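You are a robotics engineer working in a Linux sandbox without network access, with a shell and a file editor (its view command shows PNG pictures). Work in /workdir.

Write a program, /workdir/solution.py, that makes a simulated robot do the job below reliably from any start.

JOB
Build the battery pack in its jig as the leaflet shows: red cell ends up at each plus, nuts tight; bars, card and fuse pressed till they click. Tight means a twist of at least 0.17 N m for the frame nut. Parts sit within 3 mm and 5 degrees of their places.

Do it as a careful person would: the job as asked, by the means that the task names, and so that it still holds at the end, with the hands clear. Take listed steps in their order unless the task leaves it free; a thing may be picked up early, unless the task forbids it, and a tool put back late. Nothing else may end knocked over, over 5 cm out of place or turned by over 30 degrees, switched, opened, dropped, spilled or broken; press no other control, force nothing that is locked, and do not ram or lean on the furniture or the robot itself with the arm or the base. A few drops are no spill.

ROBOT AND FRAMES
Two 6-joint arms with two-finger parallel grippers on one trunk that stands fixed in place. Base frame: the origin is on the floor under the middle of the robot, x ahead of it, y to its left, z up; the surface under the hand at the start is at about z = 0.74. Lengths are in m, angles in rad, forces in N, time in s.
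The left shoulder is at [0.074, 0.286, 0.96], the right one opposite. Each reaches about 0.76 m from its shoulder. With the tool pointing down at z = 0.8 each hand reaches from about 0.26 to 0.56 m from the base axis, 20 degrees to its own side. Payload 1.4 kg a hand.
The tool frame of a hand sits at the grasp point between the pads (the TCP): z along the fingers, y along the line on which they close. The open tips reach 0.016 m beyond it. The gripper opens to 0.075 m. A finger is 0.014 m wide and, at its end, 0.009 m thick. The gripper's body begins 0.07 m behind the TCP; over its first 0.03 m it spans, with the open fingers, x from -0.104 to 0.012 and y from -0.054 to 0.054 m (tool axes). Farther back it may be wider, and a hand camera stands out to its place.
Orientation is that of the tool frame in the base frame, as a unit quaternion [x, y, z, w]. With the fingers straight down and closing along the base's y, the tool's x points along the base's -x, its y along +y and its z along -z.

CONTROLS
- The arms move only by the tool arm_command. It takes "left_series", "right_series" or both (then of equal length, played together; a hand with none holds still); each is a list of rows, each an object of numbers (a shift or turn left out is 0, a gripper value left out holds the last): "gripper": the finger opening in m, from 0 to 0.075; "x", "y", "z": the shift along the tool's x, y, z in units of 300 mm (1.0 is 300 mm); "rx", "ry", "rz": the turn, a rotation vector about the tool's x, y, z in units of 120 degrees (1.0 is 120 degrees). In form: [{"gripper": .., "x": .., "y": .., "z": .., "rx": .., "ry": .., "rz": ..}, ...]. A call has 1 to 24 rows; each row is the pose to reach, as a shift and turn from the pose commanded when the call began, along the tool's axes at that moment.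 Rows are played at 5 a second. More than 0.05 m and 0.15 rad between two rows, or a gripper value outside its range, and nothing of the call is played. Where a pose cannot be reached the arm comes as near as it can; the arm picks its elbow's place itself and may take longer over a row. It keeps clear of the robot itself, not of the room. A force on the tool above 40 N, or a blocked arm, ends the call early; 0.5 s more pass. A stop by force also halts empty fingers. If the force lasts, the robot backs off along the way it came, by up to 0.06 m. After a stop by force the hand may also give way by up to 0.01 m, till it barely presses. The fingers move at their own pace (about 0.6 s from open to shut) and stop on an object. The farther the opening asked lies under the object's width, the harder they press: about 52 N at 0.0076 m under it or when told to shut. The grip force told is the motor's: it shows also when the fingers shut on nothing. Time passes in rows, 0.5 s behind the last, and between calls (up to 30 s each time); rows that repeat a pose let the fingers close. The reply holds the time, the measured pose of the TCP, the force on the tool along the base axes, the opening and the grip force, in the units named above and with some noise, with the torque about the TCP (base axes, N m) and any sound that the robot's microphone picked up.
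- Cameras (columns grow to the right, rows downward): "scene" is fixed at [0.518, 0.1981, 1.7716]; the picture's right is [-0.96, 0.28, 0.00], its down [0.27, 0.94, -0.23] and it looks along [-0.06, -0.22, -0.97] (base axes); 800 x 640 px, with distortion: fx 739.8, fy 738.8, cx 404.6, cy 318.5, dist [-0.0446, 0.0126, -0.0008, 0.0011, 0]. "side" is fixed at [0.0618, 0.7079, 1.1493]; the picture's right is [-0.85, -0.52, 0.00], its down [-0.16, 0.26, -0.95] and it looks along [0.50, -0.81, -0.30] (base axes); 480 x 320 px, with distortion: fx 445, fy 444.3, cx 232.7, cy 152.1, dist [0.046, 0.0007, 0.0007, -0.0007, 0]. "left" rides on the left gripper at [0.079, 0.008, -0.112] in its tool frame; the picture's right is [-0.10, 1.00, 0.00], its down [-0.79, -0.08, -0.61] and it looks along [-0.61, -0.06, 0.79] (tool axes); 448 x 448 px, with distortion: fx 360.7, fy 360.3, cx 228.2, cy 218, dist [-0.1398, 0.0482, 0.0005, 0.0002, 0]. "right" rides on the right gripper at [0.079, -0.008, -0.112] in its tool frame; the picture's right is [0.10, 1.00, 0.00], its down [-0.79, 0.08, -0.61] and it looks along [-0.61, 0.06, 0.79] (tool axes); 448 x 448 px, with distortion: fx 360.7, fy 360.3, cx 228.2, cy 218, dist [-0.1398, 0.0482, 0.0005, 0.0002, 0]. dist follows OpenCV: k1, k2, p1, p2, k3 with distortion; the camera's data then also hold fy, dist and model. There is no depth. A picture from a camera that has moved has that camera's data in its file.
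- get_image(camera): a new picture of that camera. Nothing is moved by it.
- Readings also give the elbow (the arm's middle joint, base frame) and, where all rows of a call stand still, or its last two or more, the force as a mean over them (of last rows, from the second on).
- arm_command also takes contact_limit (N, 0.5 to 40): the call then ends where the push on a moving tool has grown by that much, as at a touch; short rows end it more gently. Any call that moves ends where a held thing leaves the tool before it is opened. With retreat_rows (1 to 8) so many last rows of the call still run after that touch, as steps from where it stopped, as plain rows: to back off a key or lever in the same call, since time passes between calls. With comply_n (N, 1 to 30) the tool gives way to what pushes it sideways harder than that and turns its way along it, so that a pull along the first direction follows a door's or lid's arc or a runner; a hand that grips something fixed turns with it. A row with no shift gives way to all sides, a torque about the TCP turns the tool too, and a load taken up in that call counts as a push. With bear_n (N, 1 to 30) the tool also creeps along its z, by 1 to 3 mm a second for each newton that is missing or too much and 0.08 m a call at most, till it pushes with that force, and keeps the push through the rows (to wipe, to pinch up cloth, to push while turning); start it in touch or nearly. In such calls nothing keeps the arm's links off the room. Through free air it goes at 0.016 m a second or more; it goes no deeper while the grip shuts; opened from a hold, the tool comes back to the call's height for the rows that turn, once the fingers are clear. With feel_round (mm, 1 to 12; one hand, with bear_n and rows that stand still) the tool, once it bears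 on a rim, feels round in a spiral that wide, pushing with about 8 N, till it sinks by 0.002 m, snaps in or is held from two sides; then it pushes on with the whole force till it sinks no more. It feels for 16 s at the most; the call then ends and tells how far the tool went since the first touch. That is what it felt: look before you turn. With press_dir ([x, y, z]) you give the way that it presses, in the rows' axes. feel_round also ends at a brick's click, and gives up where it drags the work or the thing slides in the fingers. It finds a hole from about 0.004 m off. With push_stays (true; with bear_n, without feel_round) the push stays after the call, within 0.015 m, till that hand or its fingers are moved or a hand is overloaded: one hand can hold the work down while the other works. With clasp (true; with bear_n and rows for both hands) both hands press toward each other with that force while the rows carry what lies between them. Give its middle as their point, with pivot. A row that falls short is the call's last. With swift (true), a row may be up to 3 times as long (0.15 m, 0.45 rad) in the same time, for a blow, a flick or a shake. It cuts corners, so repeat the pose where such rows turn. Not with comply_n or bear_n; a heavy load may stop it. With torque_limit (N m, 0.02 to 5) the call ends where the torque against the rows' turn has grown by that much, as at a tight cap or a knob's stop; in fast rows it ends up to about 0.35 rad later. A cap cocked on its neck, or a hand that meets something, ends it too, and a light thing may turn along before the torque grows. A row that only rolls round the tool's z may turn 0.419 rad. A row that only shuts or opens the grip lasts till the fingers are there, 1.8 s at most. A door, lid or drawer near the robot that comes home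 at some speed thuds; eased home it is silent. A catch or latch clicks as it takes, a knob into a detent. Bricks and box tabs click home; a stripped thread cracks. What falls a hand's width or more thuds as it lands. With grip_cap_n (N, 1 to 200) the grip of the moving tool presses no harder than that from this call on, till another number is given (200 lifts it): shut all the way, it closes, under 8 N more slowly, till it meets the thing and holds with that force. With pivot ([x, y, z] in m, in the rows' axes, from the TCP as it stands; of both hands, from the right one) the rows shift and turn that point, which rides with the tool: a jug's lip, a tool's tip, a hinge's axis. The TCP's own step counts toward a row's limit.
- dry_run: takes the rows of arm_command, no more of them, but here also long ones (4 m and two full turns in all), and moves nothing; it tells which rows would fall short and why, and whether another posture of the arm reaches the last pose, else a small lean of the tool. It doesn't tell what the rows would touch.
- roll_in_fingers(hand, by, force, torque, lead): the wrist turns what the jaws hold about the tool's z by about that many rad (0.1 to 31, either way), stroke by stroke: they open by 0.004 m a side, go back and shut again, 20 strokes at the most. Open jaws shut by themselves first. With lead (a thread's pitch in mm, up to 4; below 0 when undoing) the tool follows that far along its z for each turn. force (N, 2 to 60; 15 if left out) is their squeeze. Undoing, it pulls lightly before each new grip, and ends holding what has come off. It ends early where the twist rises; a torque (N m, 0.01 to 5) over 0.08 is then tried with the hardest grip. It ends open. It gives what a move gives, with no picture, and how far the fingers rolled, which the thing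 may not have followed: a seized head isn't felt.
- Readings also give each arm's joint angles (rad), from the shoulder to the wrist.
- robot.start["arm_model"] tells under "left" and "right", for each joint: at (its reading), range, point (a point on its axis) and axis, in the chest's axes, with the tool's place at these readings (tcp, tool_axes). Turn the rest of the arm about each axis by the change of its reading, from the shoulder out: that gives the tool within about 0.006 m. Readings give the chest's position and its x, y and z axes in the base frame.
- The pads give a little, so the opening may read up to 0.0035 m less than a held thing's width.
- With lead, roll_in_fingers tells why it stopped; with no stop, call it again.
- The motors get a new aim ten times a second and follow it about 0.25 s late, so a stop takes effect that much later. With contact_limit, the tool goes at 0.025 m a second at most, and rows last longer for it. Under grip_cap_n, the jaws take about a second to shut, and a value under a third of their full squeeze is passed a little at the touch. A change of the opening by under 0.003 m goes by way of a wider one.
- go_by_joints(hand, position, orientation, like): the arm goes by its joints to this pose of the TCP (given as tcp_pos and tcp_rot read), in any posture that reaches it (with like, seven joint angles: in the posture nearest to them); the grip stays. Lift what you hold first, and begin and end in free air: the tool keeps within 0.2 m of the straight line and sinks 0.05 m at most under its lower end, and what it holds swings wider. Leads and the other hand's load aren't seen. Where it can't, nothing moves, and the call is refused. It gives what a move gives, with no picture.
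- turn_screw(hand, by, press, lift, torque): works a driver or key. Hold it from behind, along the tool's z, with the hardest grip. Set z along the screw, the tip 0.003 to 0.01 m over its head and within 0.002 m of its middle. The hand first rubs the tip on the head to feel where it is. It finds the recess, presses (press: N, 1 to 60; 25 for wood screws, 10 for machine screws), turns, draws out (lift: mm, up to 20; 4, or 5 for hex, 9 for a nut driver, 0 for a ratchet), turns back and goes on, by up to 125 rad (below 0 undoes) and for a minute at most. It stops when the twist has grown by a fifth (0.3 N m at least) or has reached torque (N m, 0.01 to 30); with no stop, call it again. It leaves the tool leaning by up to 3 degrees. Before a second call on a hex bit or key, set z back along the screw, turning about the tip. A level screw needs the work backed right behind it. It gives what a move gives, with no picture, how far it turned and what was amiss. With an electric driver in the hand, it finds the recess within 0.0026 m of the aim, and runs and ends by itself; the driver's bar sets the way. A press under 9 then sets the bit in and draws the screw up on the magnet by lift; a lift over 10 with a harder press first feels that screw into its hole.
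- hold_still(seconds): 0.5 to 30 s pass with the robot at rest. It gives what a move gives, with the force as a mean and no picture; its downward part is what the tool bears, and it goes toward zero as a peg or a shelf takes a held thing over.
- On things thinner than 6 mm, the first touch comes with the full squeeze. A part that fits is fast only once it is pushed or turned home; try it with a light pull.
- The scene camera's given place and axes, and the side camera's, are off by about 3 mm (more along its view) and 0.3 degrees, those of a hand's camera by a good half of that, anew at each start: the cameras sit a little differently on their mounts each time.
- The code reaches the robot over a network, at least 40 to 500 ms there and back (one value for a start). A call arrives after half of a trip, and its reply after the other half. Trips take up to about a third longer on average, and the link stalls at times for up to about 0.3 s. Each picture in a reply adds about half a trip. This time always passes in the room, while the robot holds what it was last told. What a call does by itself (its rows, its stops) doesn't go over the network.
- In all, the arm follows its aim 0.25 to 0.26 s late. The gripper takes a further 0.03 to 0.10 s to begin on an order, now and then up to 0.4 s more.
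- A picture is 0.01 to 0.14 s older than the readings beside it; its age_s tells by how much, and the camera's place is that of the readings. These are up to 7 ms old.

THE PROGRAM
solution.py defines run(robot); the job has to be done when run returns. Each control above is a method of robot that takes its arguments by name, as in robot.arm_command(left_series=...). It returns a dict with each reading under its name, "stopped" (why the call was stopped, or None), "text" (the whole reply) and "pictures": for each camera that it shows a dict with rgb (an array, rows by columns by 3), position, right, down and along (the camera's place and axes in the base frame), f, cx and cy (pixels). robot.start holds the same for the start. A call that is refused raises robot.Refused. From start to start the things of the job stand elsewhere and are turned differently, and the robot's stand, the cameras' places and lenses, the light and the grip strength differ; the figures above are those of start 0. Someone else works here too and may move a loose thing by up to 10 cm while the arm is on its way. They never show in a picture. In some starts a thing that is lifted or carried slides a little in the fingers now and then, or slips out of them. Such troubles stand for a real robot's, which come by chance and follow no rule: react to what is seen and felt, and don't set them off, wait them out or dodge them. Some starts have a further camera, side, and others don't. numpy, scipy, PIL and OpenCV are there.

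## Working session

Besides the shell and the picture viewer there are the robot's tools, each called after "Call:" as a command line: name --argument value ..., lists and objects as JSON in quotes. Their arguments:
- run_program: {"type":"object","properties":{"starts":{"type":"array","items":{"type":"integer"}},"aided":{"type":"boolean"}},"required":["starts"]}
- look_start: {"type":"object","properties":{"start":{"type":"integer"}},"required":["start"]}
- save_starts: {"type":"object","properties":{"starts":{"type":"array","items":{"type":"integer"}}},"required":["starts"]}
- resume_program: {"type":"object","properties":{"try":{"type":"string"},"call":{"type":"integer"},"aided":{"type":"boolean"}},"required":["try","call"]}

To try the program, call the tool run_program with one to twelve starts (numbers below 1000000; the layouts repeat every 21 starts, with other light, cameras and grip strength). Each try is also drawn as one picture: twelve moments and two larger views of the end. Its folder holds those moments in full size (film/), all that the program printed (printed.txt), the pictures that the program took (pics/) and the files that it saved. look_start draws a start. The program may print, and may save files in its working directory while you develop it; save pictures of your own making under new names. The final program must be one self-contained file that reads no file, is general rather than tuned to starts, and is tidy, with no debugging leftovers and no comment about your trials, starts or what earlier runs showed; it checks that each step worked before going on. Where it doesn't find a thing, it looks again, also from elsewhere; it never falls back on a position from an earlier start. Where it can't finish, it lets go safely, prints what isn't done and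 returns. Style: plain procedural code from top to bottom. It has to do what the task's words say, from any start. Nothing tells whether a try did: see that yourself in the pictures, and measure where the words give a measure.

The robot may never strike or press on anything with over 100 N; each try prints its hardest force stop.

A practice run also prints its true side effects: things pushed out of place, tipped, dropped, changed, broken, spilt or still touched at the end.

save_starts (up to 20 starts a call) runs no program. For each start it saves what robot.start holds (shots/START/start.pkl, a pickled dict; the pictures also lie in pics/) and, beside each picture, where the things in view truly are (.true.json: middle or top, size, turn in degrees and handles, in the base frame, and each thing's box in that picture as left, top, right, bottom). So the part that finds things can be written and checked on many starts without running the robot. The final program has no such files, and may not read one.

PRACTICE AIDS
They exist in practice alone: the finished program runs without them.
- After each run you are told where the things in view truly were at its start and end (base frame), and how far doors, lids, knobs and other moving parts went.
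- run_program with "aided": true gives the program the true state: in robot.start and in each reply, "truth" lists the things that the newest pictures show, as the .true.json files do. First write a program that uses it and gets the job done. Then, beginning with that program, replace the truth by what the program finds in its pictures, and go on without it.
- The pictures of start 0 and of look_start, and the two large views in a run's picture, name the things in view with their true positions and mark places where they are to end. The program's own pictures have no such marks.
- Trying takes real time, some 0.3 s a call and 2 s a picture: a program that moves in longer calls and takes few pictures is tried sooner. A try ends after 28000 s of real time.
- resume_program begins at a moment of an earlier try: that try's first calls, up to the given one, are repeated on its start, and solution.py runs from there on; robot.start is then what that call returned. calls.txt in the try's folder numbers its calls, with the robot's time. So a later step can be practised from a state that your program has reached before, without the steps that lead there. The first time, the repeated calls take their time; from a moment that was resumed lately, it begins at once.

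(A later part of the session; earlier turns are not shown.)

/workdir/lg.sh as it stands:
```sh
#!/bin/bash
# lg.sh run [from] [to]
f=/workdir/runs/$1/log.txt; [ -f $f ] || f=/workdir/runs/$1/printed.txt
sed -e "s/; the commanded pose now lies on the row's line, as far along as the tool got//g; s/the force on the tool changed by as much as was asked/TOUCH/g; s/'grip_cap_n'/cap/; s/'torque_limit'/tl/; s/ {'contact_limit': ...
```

Call:
run_program --starts '[126,127,128,130,131,133,134,135,137,139,140,143]'

```text
start 126: the program ran to its end; ended at 2141 s after 1189 calls; force stops 0; side effects: none; picture: runs/029_start126/film.png
truly, at the start (base frame, m): 
truly, at the end (base frame, m): lower cell frame middle [0.421, -0.079, 0.796], turned -90.0 degrees; lithium cell middle [0.434, -0.023, 0.788], turned 16.0 degrees; lithium cell middle [0.434, -0.113, 0.788], turned -59.0 degrees; lithium cell middle [0.434, -0.068, 0.788], turned -14.0 degrees; lithium cell middle [0.434, -0.158, 0.788], turned -14.0 degrees; lithium cell middle [0.434, -0.001, 0.788], turned 46.0 degrees; lithium cell middle [0.434, -0.09, 0.788], turned -76.0 degrees; lithium cell middle [0.434, -0.046, 0.788], turned -14.0 degrees; lithium cell middle [0.434, -0.135, 0.788], turned 0.0 degrees; upper cell frame middle [0.434, -0.079, 0.819], turned -90.0 degrees; frame nut middle [0.434, 0.029, 0.834], turned 72.0 degrees; frame nut middle [0.434, -0.187, 0.834], turned -1.0 degrees; red link bar middle [0.434, -0.012, 0.83], turned -90.0 degrees; yellow link bar middle [0.429, -0.076, 0.834], turned 61.0 degrees; blue link bar middle [0.433, -0.154, 0.834], turned -38.0 degrees; protection card middle [0.402, -0.114, 0.776], turned -90.0 degrees
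hold 112, plus 54, plus 34, plus 33, plus 44, minu 33, minu 37, minu 37, minu 36, fram 61, nut 463, nut 239, blue 36, yell 33, red  377, card 52, CAP | NOT DONE: ['fuse'] real 4204

start 127: the program ran to its end; ended at 1573 s after 812 calls; force stops 0; side effects: none; picture: runs/029_start127/film.png
truly, at the start (base frame, m): 
truly, at the end (base frame, m): lower cell frame middle [0.371, 0.021, 0.796], turned -90.0 degrees; lithium cell middle [0.384, -0.013, 0.788], turned 90.0 degrees; lithium cell middle [0.384, 0.01, 0.788], turned -79.0 degrees; lithium cell middle [0.384, -0.058, 0.788], turned 170.0 degrees; lithium cell middle [0.384, -0.035, 0.788], turned -30.0 degrees; lithium cell middle [0.384, 0.099, 0.788], turned 172.0 degrees; lithium cell middle [0.384, 0.077, 0.788], turned -15.0 degrees; lithium cell middle [0.384, 0.055, 0.788], turned -30.0 degrees; lithium cell middle [0.384, 0.032, 0.788], turned -12.0 degrees; upper cell frame middle [0.384, 0.021, 0.819], turned -90.0 degrees; frame nut middle [0.384, -0.087, 0.834], turned 11.0 degrees; frame nut middle [0.384, 0.129, 0.834], turned -78.0 degrees; red link bar middle [0.385, 0.088, 0.83], turned 90.0 degrees; yellow link bar middle [0.384, 0.021, 0.83], turned -90.0 degrees; blue link bar middle [0.384, -0.047, 0.83], turned 90.0 degrees; protection card middle [0.352, -0.014, 0.776], turned -90.0 degrees
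hold 124, plus 43, plus 69, plus 31, plus 137, minu 44, minu 88, minu 37, minu 89, fram 46, nut 244, nut 244, blue 40, yell 44, red  116, card 49, fuse 104 | NOT DONE: [] real 3251

start 128: the program ran to its end; ended at 1900 s after 1047 calls; force stops 0; side effects: none; picture: runs/029_start128/film.png
truly, at the start (base frame, m): 
truly, at the end (base frame, m): lower cell frame middle [0.371, 0.071, 0.796], turned -90.0 degrees; lithium cell middle [0.384, 0.15, 0.788], turned 167.0 degrees; lithium cell middle [0.384, 0.059, 0.788], turned -76.0 degrees; lithium cell middle [0.384, 0.082, 0.788], turned -30.0 degrees; lithium cell middle [0.384, -0.007, 0.788], turned -30.0 degrees; lithium cell middle [0.384, 0.127, 0.788], turned 34.0 degrees; lithium cell middle [0.384, 0.037, 0.788], turned -81.0 degrees; lithium cell middle [0.384, 0.105, 0.788], turned -30.0 degrees; lithium cell middle [0.384, 0.015, 0.788], turned -15.0 degrees; upper cell frame middle [0.384, 0.071, 0.819], turned -90.0 degrees; frame nut middle [0.384, 0.179, 0.834], turned 89.0 degrees; frame nut middle [0.384, -0.037, 0.834], turned 0.0 degrees; red link bar middle [0.384, 0.138, 0.83], turned 90.0 degrees; yellow link bar middle [0.384, 0.071, 0.83], turned -90.0 degrees; blue link bar middle [0.384, 0.004, 0.83], turned 90.0 degrees; protection card middle [0.352, 0.036, 0.776], turned -90.0 degrees
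hold 113, plus 40, plus 49, plus 38, plus 37, minu 38, minu 86, minu 39, minu 36, fram 40, nut 238, nut 308, blue 41, yell 61, red  61, card 506, fuse 138 | NOT DONE: [] real 3713

start 130: the program ran to its end; ended at 1337 s after 734 calls; force stops 1, the hardest at 40 N; side effects: none; picture: runs/029_start130/film.png
truly, at the start (base frame, m): 
truly, at the end (base frame, m): lower cell frame middle [0.371, -0.029, 0.796], turned -90.0 degrees; lithium cell middle [0.384, 0.027, 0.788], turned 8.0 degrees; lithium cell middle [0.384, -0.063, 0.788], turned 133.0 degrees; lithium cell middle [0.384, -0.018, 0.788], turned -14.0 degrees; lithium cell middle [0.384, -0.108, 0.788], turned -31.0 degrees; lithium cell middle [0.384, 0.049, 0.788], turned 0.0 degrees; lithium cell middle [0.384, -0.041, 0.788], turned -44.0 degrees; lithium cell middle [0.384, 0.004, 0.788], turned -14.0 degrees; lithium cell middle [0.384, -0.085, 0.788], turned 0.0 degrees; upper cell frame middle [0.384, -0.03, 0.819], turned -90.0 degrees; frame nut middle [0.384, 0.078, 0.834], turned -97.0 degrees; frame nut middle [0.384, -0.137, 0.834], turned -80.0 degrees; red link bar middle [0.384, 0.038, 0.83], turned 90.0 degrees; yellow link bar middle [0.384, -0.03, 0.83], turned 90.0 degrees; blue link bar middle [0.384, -0.097, 0.83], turned -90.0 degrees; protection card middle [0.352, -0.064, 0.776], turned -90.0 degrees
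hold 105, plus 68, plus 44, plus 32, plus 34, minu 32, minu 30, minu 33, minu 33, fram 104, nut 240, nut 244, blue 31, yell 38, red  32, card 66, fuse 151 | NOT DONE: [] real 3119

start 131: the program ran to its end; ended at 2107 s after 951 calls; force stops 1, the hardest at 43 N; side effects: pack fuse on the floor; picture: runs/029_start131/film.png
truly, at the start (base frame, m): 
truly, at the end (base frame, m): lower cell frame middle [0.371, -0.081, 0.796], turned -90.0 degrees; lithium cell middle [0.385, -0.025, 0.788], turned -12.0 degrees; lithium cell middle [0.384, -0.092, 0.788], turned -60.0 degrees; lithium cell middle [0.384, -0.07, 0.788], turned -14.0 degrees; lithium cell middle [0.384, -0.159, 0.788], turned 171.0 degrees; lithium cell middle [0.384, -0.002, 0.788], turned -114.0 degrees; lithium cell middle [0.384, -0.114, 0.788], turned -146.0 degrees; lithium cell middle [0.384, -0.047, 0.788], turned -14.0 degrees; lithium cell middle [0.384, -0.137, 0.788], turned 0.0 degrees; upper cell frame middle [0.384, -0.08, 0.819], turned -90.0 degrees; frame nut middle [0.384, -0.189, 0.834], turned -61.0 degrees; frame nut middle [0.384, 0.027, 0.834], turned 19.0 degrees; red link bar middle [0.384, -0.013, 0.83], turned -90.0 degrees; yellow link bar middle [0.384, -0.08, 0.83], turned -90.0 degrees; blue link bar middle [0.384, -0.148, 0.83], turned 90.0 degrees; protection card middle [0.352, -0.116, 0.776], turned -90.0 degrees
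hold 135, plus 55, plus 33, plus 70, plus 51, minu 38, minu 35, minu 36, minu 169, fram 148, nut 258, nut 249, blue 32, yell 111, red  176, card 41 | NOT DONE: ['fuse'] real 4172

start 133: the program ran to its end; ended at 1830 s after 459 calls; force stops 1, the hardest at 40 N; side effects: none; picture: runs/029_start133/film.png
truly, at the start (base frame, m): 
truly, at the end (base frame, m): lower cell frame middle [0.369, -0.031, 0.796], turned -90.0 degrees; lithium cell middle [0.382, -0.042, 0.788], turned 102.0 degrees; lithium cell middle [0.382, -0.064, 0.788], turned -101.0 degrees; lithium cell middle [0.382, -0.019, 0.788], turned -11.0 degrees; lithium cell middle [0.382, -0.109, 0.788], turned -34.0 degrees; lithium cell middle [0.382, 0.048, 0.788], turned -78.0 degrees; lithium cell middle [0.382, 0.025, 0.788], turned -11.0 degrees; lithium cell middle [0.382, 0.003, 0.788], turned -11.0 degrees; lithium cell middle [0.382, -0.087, 0.788], turned -11.0 degrees; upper cell frame middle [0.396, -0.361, 0.746], turned 118.0 degrees; frame nut middle [0.341, 0.26, 0.748], turned -3.0 degrees; frame nut middle [0.346, 0.216, 0.748], turned 21.0 degrees; red link bar middle [0.397, 0.208, 0.748], turned -96.0 degrees; yellow link bar middle [0.704, -0.305, 0.748], turned -176.0 degrees; blue link bar middle [0.609, -0.214, 0.748], turned -59.0 degrees; protection card middle [0.5, -0.313, 0.763], turned -90.0 degrees
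hold 127, plus 39, plus 32, plus 28, plus 26, minu 32, minu 30, minu 30, minu 55, CAP | NOT DONE: ['frame', 'nut', 'nut', 'blue bar', 'yellow bar', 'red bar', 'card', 'fuse'] real 4200

start 134: the program ran to its end; ended at 1954 s after 1076 calls; force stops 0; side effects: none; picture: runs/029_start134/film.png
truly, at the start (base frame, m): 
truly, at the end (base frame, m): lower cell frame middle [0.32, -0.129, 0.796], turned -90.0 degrees; lithium cell middle [0.333, -0.073, 0.788], turned -16.0 degrees; lithium cell middle [0.333, -0.163, 0.788], turned -30.0 degrees; lithium cell middle [0.333, -0.118, 0.788], turned -15.0 degrees; lithium cell middle [0.333, -0.186, 0.788], turned -12.0 degrees; lithium cell middle [0.334, -0.051, 0.788], turned -34.0 degrees; lithium cell middle [0.333, -0.141, 0.788], turned -31.0 degrees; lithium cell middle [0.333, -0.096, 0.788], turned -15.0 degrees; lithium cell middle [0.332, -0.208, 0.788], turned 0.0 degrees; upper cell frame middle [0.333, -0.13, 0.819], turned -90.0 degrees; frame nut middle [0.334, -0.021, 0.834], turned -153.0 degrees; frame nut middle [0.332, -0.237, 0.834], turned 60.0 degrees; red link bar middle [0.333, -0.062, 0.83], turned -90.0 degrees; yellow link bar middle [0.333, -0.13, 0.83], turned 89.0 degrees; blue link bar middle [0.332, -0.197, 0.83], turned 90.0 degrees; protection card middle [0.301, -0.164, 0.776], turned -91.0 degrees
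hold 135, plus 43, plus 35, plus 34, plus 77, minu 99, minu 35, minu 51, minu 39, fram 50, nut 272, nut 230, blue 35, yell 39, red  43, card 88 | NOT DONE: ['fuse'] real 3917

start 135: the program ran to its end; ended at 2112 s after 1044 calls; force stops 0; side effects: pack fuse is still touched; picture: runs/029_start135/film.png
truly, at the start (base frame, m): 
truly, at the end (base frame, m): lower cell frame middle [0.37, 0.071, 0.796], turned -90.0 degrees; lithium cell middle [0.384, 0.127, 0.788], turned -67.0 degrees; lithium cell middle [0.383, 0.037, 0.788], turned 80.0 degrees; lithium cell middle [0.384, 0.082, 0.788], turned -30.0 degrees; lithium cell middle [0.383, 0.015, 0.788], turned -135.0 degrees; lithium cell middle [0.384, 0.149, 0.788], turned -75.0 degrees; lithium cell middle [0.383, 0.059, 0.788], turned -60.0 degrees; lithium cell middle [0.384, 0.105, 0.788], turned -30.0 degrees; lithium cell middle [0.383, -0.008, 0.788], turned 18.0 degrees; upper cell frame middle [0.383, 0.07, 0.819], turned -90.0 degrees; frame nut middle [0.384, 0.179, 0.834], turned 135.0 degrees; frame nut middle [0.383, -0.037, 0.834], turned 2.0 degrees; red link bar middle [0.384, 0.138, 0.83], turned -90.0 degrees; yellow link bar middle [0.383, 0.07, 0.83], turned 90.0 degrees; blue link bar middle [0.383, 0.003, 0.83], turned 89.0 degrees; protection card middle [0.351, 0.036, 0.776], turned -90.0 degrees
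hold 110, plus 37, plus 46, plus 40, plus 244, minu 41, minu 57, minu 80, minu 132, fram 45, nut 236, nut 286, blue 155, yell 46, red  226, card 246, CAP | NOT DONE: ['fuse'] real 4224

start 137: the program ran to its end; ended at 2352 s after 863 calls; force stops 4, the hardest at 40 N; side effects: none; picture: runs/029_start137/film.png
truly, at the start (base frame, m): 
truly, at the end (base frame, m): lower cell frame middle [0.37, -0.029, 0.796], turned -90.0 degrees; lithium cell middle [0.384, 0.05, 0.788], turned -155.0 degrees; lithium cell middle [0.384, 0.027, 0.788], turned -14.0 degrees; lithium cell middle [0.384, -0.018, 0.788], turned -14.0 degrees; lithium cell middle [0.383, -0.107, 0.788], turned -93.0 degrees; lithium cell middle [0.383, -0.063, 0.788], turned -168.0 degrees; lithium cell middle [0.383, -0.041, 0.788], turned -136.0 degrees; lithium cell middle [0.383, 0.004, 0.788], turned -30.0 degrees; lithium cell middle [0.383, -0.085, 0.788], turned -13.0 degrees; upper cell frame middle [0.383, -0.029, 0.819], turned -90.0 degrees; frame nut middle [0.383, 0.079, 0.834], turned -178.0 degrees; frame nut middle [0.383, -0.137, 0.834], turned 119.0 degrees; red link bar middle [0.384, 0.038, 0.83], turned -90.0 degrees; yellow link bar middle [0.383, -0.029, 0.83], turned -90.0 degrees; blue link bar middle [0.383, -0.096, 0.83], turned 90.0 degrees; protection card middle [0.365, -0.072, 0.789], turned -91.0 degrees
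hold 177, plus 108, plus 49, plus 44, plus 241, minu 58, minu 43, minu 41, minu 137, fram 270, nut 360, nut 295, blue 49, yell 44, red  48, CAP | NOT DONE: ['card', 'fuse'] real 4201

start 139: the program ran to its end; ended at 1538 s after 852 calls; force stops 0; side effects: none; picture: runs/029_start139/film.png
truly, at the start (base frame, m): 
truly, at the end (base frame, m): lower cell frame middle [0.371, -0.13, 0.796], turned -90.0 degrees; lithium cell middle [0.384, -0.075, 0.788], turned -172.0 degrees; lithium cell middle [0.384, -0.164, 0.788], turned -104.0 degrees; lithium cell middle [0.384, -0.119, 0.788], turned -14.0 degrees; lithium cell middle [0.384, -0.209, 0.788], turned -14.0 degrees; lithium cell middle [0.384, -0.052, 0.788], turned -177.0 degrees; lithium cell middle [0.384, -0.142, 0.788], turned 80.0 degrees; lithium cell middle [0.384, -0.097, 0.788], turned 0.0 degrees; lithium cell middle [0.384, -0.186, 0.788], turned 1.0 degrees; upper cell frame middle [0.384, -0.131, 0.819], turned -90.0 degrees; frame nut middle [0.384, -0.022, 0.834], turned 118.0 degrees; frame nut middle [0.384, -0.238, 0.834], turned 30.0 degrees; red link bar middle [0.384, -0.064, 0.83], turned -91.0 degrees; yellow link bar middle [0.384, -0.131, 0.83], turned 90.0 degrees; blue link bar middle [0.384, -0.198, 0.83], turned 90.0 degrees; protection card middle [0.352, -0.165, 0.776], turned -90.0 degrees
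hold 124, plus 42, plus 36, plus 35, plus 46, minu 37, minu 47, minu 35, minu 34, fram 36, nut 237, nut 255, blue 90, yell 32, red  84, card 145, fuse 197 | NOT DONE: [] real 3249

start 140: the program ran to its end; ended at 2096 s after 1406 calls; force stops 0; side effects: pack card is still touched; picture: runs/029_start140/film.png
truly, at the start (base frame, m): 
truly, at the end (base frame, m): lower cell frame middle [0.321, -0.129, 0.796], turned -90.0 degrees; lithium cell middle [0.334, -0.073, 0.788], turned -14.0 degrees; lithium cell middle [0.334, -0.163, 0.788], turned -15.0 degrees; lithium cell middle [0.334, -0.095, 0.788], turned -14.0 degrees; lithium cell middle [0.334, -0.207, 0.788], turned -15.0 degrees; lithium cell middle [0.334, -0.051, 0.788], turned 120.0 degrees; lithium cell middle [0.334, -0.141, 0.788], turned -59.0 degrees; lithium cell middle [0.334, -0.117, 0.788], turned -29.0 degrees; lithium cell middle [0.334, -0.185, 0.788], turned 0.0 degrees; upper cell frame middle [0.334, -0.129, 0.819], turned -90.0 degrees; frame nut middle [0.334, -0.021, 0.834], turned 134.0 degrees; frame nut middle [0.334, -0.237, 0.834], turned -102.0 degrees; red link bar middle [0.334, -0.062, 0.83], turned 90.0 degrees; yellow link bar middle [0.334, -0.129, 0.83], turned 90.0 degrees; blue link bar middle [0.334, -0.196, 0.83], turned -90.0 degrees; protection card middle [0.452, -0.413, 0.782], turned -90.0 degrees
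hold 111, plus 35, plus 32, plus 31, plus 34, minu 48, minu 36, minu 32, minu 46, fram 66, nut 346, nut 250, blue 41, yell 36, red  34, CAP | NOT DONE: ['card', 'fuse'] real 4201

start 143: the program ran to its end; ended at 874 s after 347 calls; force stops 0; side effects: none; picture: runs/029_start143/film.png
truly, at the start (base frame, m): 
truly, at the end (base frame, m): lower cell frame middle [0.37, 0.021, 0.796], turned -90.0 degrees; lithium cell middle [0.383, 0.01, 0.788], turned -167.0 degrees; lithium cell middle [0.383, -0.013, 0.788], turned 80.0 degrees; lithium cell middle [0.383, 0.032, 0.788], turned -30.0 degrees; lithium cell middle [0.584, 0.04, 0.762], turned 104.0 degrees; lithium cell middle [0.383, 0.099, 0.788], turned 38.0 degrees; lithium cell middle [0.383, 0.076, 0.788], turned -138.0 degrees; lithium cell middle [0.383, 0.054, 0.788], turned -30.0 degrees; lithium cell middle [0.383, -0.036, 0.788], turned -15.0 degrees; upper cell frame middle [0.589, 0.15, 0.746], turned -89.0 degrees; frame nut middle [0.309, 0.309, 0.748], turned 143.0 degrees; frame nut middle [0.314, 0.201, 0.748], turned 113.0 degrees; red link bar middle [0.366, 0.22, 0.748], turned 83.0 degrees; yellow link bar middle [0.583, -0.256, 0.748], turned -90.0 degrees; blue link bar middle [0.307, 0.062, 0.748], turned -64.0 degrees; protection card middle [0.5, -0.263, 0.763], turned -90.0 degrees
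hold 110, plus 40, plus 32, plus 38, plus 40, minu 33, minu 32, minu 34 | NOT DONE: ['minus cell', 'frame', 'nut', 'nut', 'blue bar', 'yellow bar', 'red bar', 'card', 'fuse'] real 2202
```

```bash
cd /workdir; for k in 126 127 128 130 131 133 134 135 137 139 140 143; do echo "== $k"; grep -h "TROUBLE\|EXCEPTION" runs/029_start$k/log.txt | cut -c1-110 | sort | uniq -c | sort -rn; done
```

```text
== 126
     13 TROUBLE the fingers missed the fuse
     12 TROUBLE the red bar is stuck in the pack
      2 TROUBLE there is no room to put the fuse down
      2 TROUBLE the fuse is not where it was
      1 TROUBLE the right arm was stopped: stopped in row 3 (right hand): the arm was blocked (hand on something outsi
      1 TROUBLE the nut is not fast in its place
== 127
      1 TROUBLE the plus cell slipped out of the fingers
      1 TROUBLE the minus cell slipped out of the fingers
== 128
      4 TROUBLE the right hand is held up
      1 TROUBLE the fuse is not where it was
      1 TROUBLE the card is not fast in its place
      1 TROUBLE the card does not go into its place
== 130
      1 TROUBLE the frame is not where it was
== 131
     11 TROUBLE the fingers missed the fuse
      6 TROUBLE the fuse is not where it was
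      1 TROUBLE the yellow bar has shifted too far in the fingers
      1 TROUBLE the red bar slipped out of the fingers
      1 TROUBLE the red bar is not where it was
      1 TROUBLE the plus cell slipped out of the fingers
      1 TROUBLE the plus cell is not where it was
      1 TROUBLE the minus cell slipped out of the fingers
      1 TROUBLE the minus cell is not where it was
      1 TROUBLE the fuse slipped out of the fingers
      1 TROUBLE the frame is not where it was
      1 TROUBLE OpenCV(4.12.0) /io/opencv/modules/imgproc/src/imgwarp.cpp:1703: error: (-215:Assertion failed) !_map1.
      1 EXCEPTION   File "solution.py", line 702, in fit
== 133
      8 TROUBLE the frame is not where it was
      2 TROUBLE there is no room to put the frame down
      1 TROUBLE the left arm was stopped: stopped in row 12 (left hand): the force on the tool passed its limit at 40 
      1 TROUBLE the frame has shifted too far in the fingers
      1 TROUBLE the frame cannot be reached
== 134
     14 TROUBLE the fingers missed the fuse
      2 TROUBLE there is no room to put the fuse down
      2 TROUBLE the fuse is not where it was
      1 TROUBLE the right hand is held up
== 135
      1 TROUBLE the red bar slipped out of the fingers
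      1 TROUBLE the red bar is stuck in the pack
      1 TROUBLE the plus cell slipped out of the fingers
      1 TROUBLE the minus cell slipped out of the fingers
      1 TROUBLE the minus cell is not where it was
== 137
      4 TROUBLE the frame is not where it was
      2 TROUBLE the plus cell slipped out of the fingers
      1 TROUBLE the right hand is held up
      1 TROUBLE the plus cell is not where it was
      1 TROUBLE the nut slipped out of the fingers
      1 TROUBLE the left arm was stopped: stopped in row 3 (left hand): the force on the tool passed its limit at 40 N
      1 TROUBLE the card slipped out of the fingers
      1 TROUBLE the card is not where it was
      1 TROUBLE no card is to be seen
== 139
      1 TROUBLE the blue bar is not where it was
== 140
      3 TROUBLE the card does not go into its place
      2 TROUBLE the right hand is held up
      1 TROUBLE the nut is not fast in its place
== 143
     16 TROUBLE no minus cell is to be seen
      1 TROUBLE the minus cell slipped out of the fingers
      1 TROUBLE the minus cell is not where it was
```

```bash
cd /workdir; ./lg.sh 029_start143 262 | cut -c1-200 | head -70;  echo; ./lg.sh 029_start133 330 | cut -c1-200 | grep -v "^  [0-9]* t.*gap[0-9.]*  *$" | head -90
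```

```text
  262 t521 l n4 d[101.0 1.0 -1.8] got[102.4 -0.4 -1.3] F[-3.9 0.3 0.2] gap74.7  
  263 look l hand [0.0 -1.5 -0.1 0.2 0.2 0.2] 
   search minus cell 1.05 None []
  264 t528 l n11 d[-246.1 240.9 93.9] got[-244.2 242.3 92.8] F[0.7 1.5 -1.2] gap74.7  
TROUBLE no minus cell is to be seen
CLEAR HANDS
   search minus cell 1.25 None []
   search minus cell 1 None []
  268 t547 r n8 d[154.2 100.1 -90.0] got[154.7 101.3 -88.6] F[0.4 -0.1 1.4] gap74.8  
  269 look r hand [0.1 0 0 0 0.1 0] 
   search minus cell 1.05 None []
  270 t554 r n6 d[-95.1 139.0 -1.2] got[-95.1 138.5 -1.4] F[2.7 0.4 0] gap74.8  
  271 look r hand [-0.8 -0.1 -0.5 -0.1 -0.3 0] 
   search minus cell 1.05 None []
  272 t559 r n4 d[97.2 1.0 -1.1] got[96.8 -0.4 -2.0] F[-3.2 -0.7 0.2] gap74.8  
  273 look r hand [-0.3 0.4 -0.2 -0.1 0 -0.2] 
   search minus cell 1.05 None []
  274 t566 r n6 d[95.5 -139.1 -0.1] got[94.7 -139.2 1.0] F[-4.0 1.8 -1.0] gap74.8  
  275 look r hand [0.6 -0.6 0.4 0 0.1 0] 
   search minus cell 1.05 None []
  276 t573 r n5 d[4.6 141.5 0.2] got[4.2 142.9 -0.3] F[3.2 0.3 0.5] gap74.8  
  277 look r hand [0.5 0.5 0.1 -0.2 0.1 0] 
   search minus cell 1.05 None []
  278 t582 r n8 d[-192.5 139.9 0.3] got[-190.0 138.2 -1.9] F[2.2 1.4 -0.5] gap74.8  
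  279 look r hand [-1.4 0.6 -0.5 -0.3 -0.1 0.1] 
   search minus cell 1.05 None []
  280 t588 r n4 d[93.7 1.2 2.4] got[91.8 2.3 3.8] F[-1.7 -1.6 -0.5] gap74.8  
  281 look r hand [-0.3 0.9 0.3 -0.1 -0.1 0] 
   search minus cell 1.05 None []
  282 t595 r n4 d[100.1 -2.1 -0.2] got[98.1 -0.3 0.6] F[2.5 1.0 -0.2] gap74.8  
  283 look r hand [0.5 0.4 0.6 -0.1 0.1 -0.1] 
   search minus cell 1.05 None []
  284 t606 r n14 d[-259.7 -380.6 89.8] got[-258.2 -382.8 88.9] F[1.1 -0.5 0.2] gap74.8  
  285 t610 l n17 d[44.4 -519.2 -86.2] got[39.8 -519.5 -82.3] F[0.5 -1.6 1.0] gap74.7  
  286 look l hand [-0.9 -0.5 -0.2 0.2 0 0] 
   search minus cell 1.05 None []
  287 t616 l n4 d[101.3 1.4 -6.9] got[99.6 0.1 -8.0] F[-3.4 3.1 -0.8] gap74.7  
  288 look l hand [-0.3 -0.9 0.5 0.2 0 0] 
   search minus cell 1.05 None []
  289 t624 l n4 d[100.2 2.7 -1.2] got[98.3 3.5 -1.8] F[-5.6 4.3 -0.7] gap74.7  
  290 look l hand [-0.1 0 -0.9 0 0.1 0.1] 
   search minus cell 1.05 None []
  291 t632 l n7 d[-193.9 135.7 2.7] got[-189.5 137.9 1.0] F[3.1 -1.7 -0.7] gap74.7  
  292 look l hand [-0.1 0 0.2 0 0.1 0.1] 
   search minus cell 1.05 None [((0.92), '[321.3 139.3 770.1]', (1.0))]
  293 t638 l n4 d[93.4 -1.7 -0.4] got[92.7 -3.2 1.9] F[-2.2 -0.2 0.2] gap74.7  
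  294 look l hand [0.5 -0.5 -0.1 0 0 0.1] 
   search minus cell 1.05 None []
  295 t645 l n4 d[100.4 2.5 -4.6] got[99.6 1.0 -4.6] F[-0.2 1.1 0] gap74.7  
  296 look l hand [0.0 -0.7 0.5 0 0.2 0.1] 
   search minus cell 1.05 None []
  297 t653 l n8 d[-195.7 139.2 3.3] got[-191.2 141.3 3.1] F[2.6 -0.3 -1.3] gap74.7  
  298 look l hand [0.0 0 -0.8 0 0 0] 
   search minus cell 1.05 None []
  299 t658 l n4 d[93.7 -1.7 -2.6] got[89.6 -2.0 -2.1] F[-4.1 0.1 -0.4] gap74.7  
  300 look l hand [-0.9 -0.2 -0.4 -0.1 -0.1 0.2] 
   search minus cell 1.05 None []
  301 t665 l n4 d[102.3 1.5 -2.1] got[102.9 1.1 -1.9] F[-4.2 -0.3 0.2] gap74.7  
  302 look l hand [0.1 -1.3 0.1 0.3 0.1 0.2] 
   search minus cell 1.05 None []
  303 t672 l n11 d[-245.7 239.4 94.2] got[-245.0 240.0 91.8] F[1.1 0.5 -0.6] gap74.7  
TROUBLE no minus cell is to be seen
CLEAR HANDS
   search minus cell 1.25 None []
   search minus cell 1 None []
TROUBLE no minus cell is to be seen
CLEAR HANDS
   search minus cell 1.25 None []
   search minus cell 1 None []
TROUBLE no minus cell is to be seen

  330 look l hand [-1.1 -0.2 -0.1 0.1 -0.1 0.1] 
   search frame 1.05 None [((0.88), '[474.0 -6.0 742.5]', (1.0)), ((0.85), '[468.6 -6.6 755.0]', (0.8))]
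  332 look l hand [0.7 -2.2 -0.6 0.3 0.1 0] 
   search frame 1.05 None [((0.91), '[472.0 -6.0 742.5]', (1.0)), ((0.9), '[469.9 -6.0 746.4]', (1.0))]
  335 look r hand [-1.5 0.1 -0.2 -0.2 -0.2 0.2] 
   search frame 1.05 None []
  337 look r hand [1.1 0.7 0.2 -0.1 0 -0.1] 
   search frame 1.05 None []
  340 look l hand [-1.6 0.3 -0.8 0.2 -0.3 -0.1] 
   search frame 1.05 True [((1.19), '[466.0 -38.0 742.6]', (1.0)), ((0.99), '[470.0 -26.0 742.6]', (1.0))]
PICK w30 to holder lean 0.00 frame right at[465.3 -38.7 742.6] cost 9.5 legs 1 pitch 40/40 pad[0.0 45.0 11.5]
  344 look r hand [-0.6 -1.2 0 -0.1 -0.2 0] frame!! 0.46/0.12
   search frame 1.05 False [((1.04), '[803.6 260.4 757.7]', (0.0)), ((0.97), '[750.5 208.8 757.7]', (0.0))]
LOSE frame [465.3 -38.7 742.6]
TROUBLE the frame is not where it was
CLEAR HANDS
   search frame 1.25 None [((0.86), '[480.0 14.0 742.6]', (1.0)), ((0.83), '[488.0 34.0 742.6]', (1.0))]
   search frame 1 None [((0.86), '[480.0 14.0 742.6]', (1.0)), ((0.83), '[488.0 34.0 742.6]', (1.0))]
  350 look l hand [-1.2 0.3 0.3 0.1 -0.1 -0.1] 
   search frame 1.05 None [((0.87), '[474.0 -6.0 742.5]', (1.0)), ((0.86), '[468.4 -6.7 755.0]', (0.8))]
  353 look r hand [-0.9 0.6 0 -0.3 -0.1 0] 
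   search frame 1.05 None []
  356 look l hand [-0.1 -1.4 -0.5 0.2 0 -0.1] 
   search frame 1.05 None [((0.99), '[472.0 -6.0 742.5]', (1.0)), ((0.91), '[477.4 10.4 754.8]', (0.8))]
  359 look r hand [-0.1 -0.1 -0.1 0 0 0.1] 
   search frame 1.05 None []
  362 look l hand [-1.0 0.1 -0.8 0.1 -0.3 -0.1] 
   search frame 1.05 None []
  364 look l hand [-1.2 -0.1 -0.2 0.1 -0.2 -0.2] 
   search frame 1.05 None [((0.95), '[470.0 -26.0 742.6]', (1.0)), ((0.91), '[470.0 -26.0 746.6]', (1.0))]
  367 look r hand [-1.4 0.7 -0.9 -0.2 -0.3 0.1] 
   search frame 1.05 None []
  370 look l hand [-0.6 -0.4 -0.1 0 0 0] 
   search frame 1.05 True [((1.08), '[474.0 -4.0 742.6]', (1.0)), ((0.9), '[471.6 1.6 754.9]', (0.8))]
PICK w30 to holder lean 0.00 frame right at[475.0 -5.3 742.6] cost 3.9 legs 1 pitch 40/40 pad[0.0 45.0 11.5]
  374 look r hand [0.1 -0.2 0.4 -0.1 0 0] frame!! 0.38/0.15
   search frame 1.05 True [((1.1), '[808.8 249.4 757.7]', (0.0)), ((1.09), '[800.8 237.4 757.7]', (0.0))]
TROUBLE the frame is not where it was
CLEAR HANDS
   search frame 1.25 None [((1.01), '[457.6 -3.1 762.8]', (0.1)), ((0.86), '[480.0 14.0 742.6]', (1.0))]
   search frame 1 True [((1.01), '[457.6 -3.1 762.6]', (0.1)), ((0.86), '[480.0 14.0 742.4]', (1.0))]
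DRAG True frame right [460.8 -5.7 763.8] shift [20.4 -8.8 0] z [ 0. -0. -1.] x [-0.94  0.34 -0.  ]
  381 look r hand [-1.4 0.2 0 -0.1 -0.2 0.3] 
   search frame 1.05 True [((1.07), '[469.8 -10.1 754.7]', (0.8)), ((0.79), '[461.6 -27.8 748.1]', (1.0))]
TROUBLE the frame is not where it was
CLEAR HANDS
DRAG True frame right [469.6 -10.0 757.1] shift [11.1 -5.8 0] z [-0.06  0.34 -0.94] x [-0.16  0.93  0.34]
  385 look r hand [0.1 0.9 -0.1 -0.4 0.1 0.2] 
   search frame 1.05 None []
  387 look r hand [1.1 -0.5 0.2 -0.2 -0.1 0] 
  390 t1391 r n24 d[11.0 -5.8 0.1] got[7.6 2.2 -14.4] F[-3.2 -0.7 5.9] gap0.1 {'bear_n': 6}  
  394 look r hand [0.0 0.5 -0.1 -0.4 0.1 0.3] holder 0.78/0.91[0.2 0.4 0.4 -0.1 0.1 -0.3] fuse 0.92/0.88[0.0 1.4 4.8 -0.6 0 0]
   search frame 1.05 None []
DRAG True frame right [479.3 -5.6 757.2] shift [11.1 -5.8 0] z [ 0.26  0.72 -0.64] x [-0.22 -0.6  -0.77]
  398 look r hand [-1.1 -0.6 1.1 -0.1 -0.1 0] holder 0.77/0.79[-0.4 0 -0.2 0 0 0.1] frame!! 0.32/0.90
   search frame 1.05 False [((0.92), '[480.0 12.0 746.4]', (1.0)), ((0.9), '[738.5 212.8 757.5]', (0.0))]
LOSE frame [479.3 -5.6 757.2]
TROUBLE the frame is not where it was
CLEAR HANDS
   search frame 1.25 None [((0.9), '[484.0 18.0 742.4]', (1.0)), ((0.89), '[490.0 30.0 742.4]', (1.0))]
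   search frame 1 None [((0.9), '[484.0 18.0 742.4]', (1.0)), ((0.89), '[490.0 30.0 742.4]', (1.0))]
  404 look l hand [-0.8 -0.5 0.1 0.1 -0.1 0.1] 
   search frame 1.05 None [((1.01), '[476.0 0 742.4]', (1.0)), ((0.88), '[471.3 -1.0 754.7]', (0.8))]
  406 look l hand [0.4 -1.9 -0.5 0.3 0 0.1] 
   search frame 1.05 None [((0.89), '[470.0 -22.0 742.4]', (1.0)), ((0.88), '[467.4 -22.1 755.0]', (0.8))]
  409 look r hand [-0.4 0.4 -0.3 0 -0.2 0] 
   search frame 1.05 None []
  412 look l hand [-1.0 0.6 -0.5 0.2 -0.2 -0.2] 
   search frame 1.05 True [((1.12), '[472.0 -24.0 742.3]', (1.0)), ((1.05), '[468.0 -36.0 742.3]', (1.0))]
PICK w30 to holder lean 0.00 frame right at[472.5 -23.2 742.3] cost 3.1 legs 1 pitch 40/40 pad[0.0 0 11.5]
  416 look r hand [-0.6 -1.2 0.3 0.1 -0.1 0.1] frame!! 0.45/0.13
   search frame 1.05 False [((0.93), '[754.5 218.8 757.5]', (0.0)), ((0.93), '[760.5 230.8 757.5]', (0.0))]
LOSE frame [472.4 -23.2 742.4]
TROUBLE the frame is not where it was
CLEAR HANDS
   search frame 1.25 None [((0.89), '[484.0 18.0 742.4]', (1.0)), ((0.89), '[490.0 30.0 742.4]', (1.0))]
   search frame 1 None [((0.89), '[484.0 18.0 742.4]', (1.0)), ((0.89), '[490.0 30.0 742.4]', (1.0))]
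  422 look l hand [-0.3 -0.2 0.2 -0.1 0 0.1] 
   search frame 1.05 None [((1.0), '[476.0 0 742.4]', (1.0)), ((0.89), '[471.2 -1.0 754.7]', (0.8))]
  424 look l hand [0.4 -1.7 -0.6 0.2 -0.1 0.1] 
   search frame 1.05 None [((0.87), '[470.0 -22.0 742.4]', (1.0)), ((0.86), '[467.3 -22.0 755.0]', (0.8))]
  427 look r hand [-0.4 0.2 -0.4 -0.1 -0.2 0.1] 
   search frame 1.05 None []
  429 look r hand [0.7 0.5 0.1 -0.1 0 -0.1] 
   search frame 1.05 None []
  432 look l hand [-1.2 0.6 -0.8 0.1 -0.4 -0.1] 
   search frame 1.05 True [((1.12), '[472.0 -24.0 742.4]', (1.0)), ((1.06), '[462.0 -50.0 742.4]', (1.0))]
PICK w30 to holder lean 0.00 frame right at[472.4 -23.4 742.4] cost 8.1 legs 1 pitch 40/40 pad[0.0 0 11.5]
  436 look r hand [-0.5 -1.4 0.2 -0.1 -0.1 0.1] 
   search frame 1.05 None [((0.96), '[782.5 238.8 757.5]', (0.0)), ((0.94), '[752.5 222.8 757.5]', (0.0))]
```

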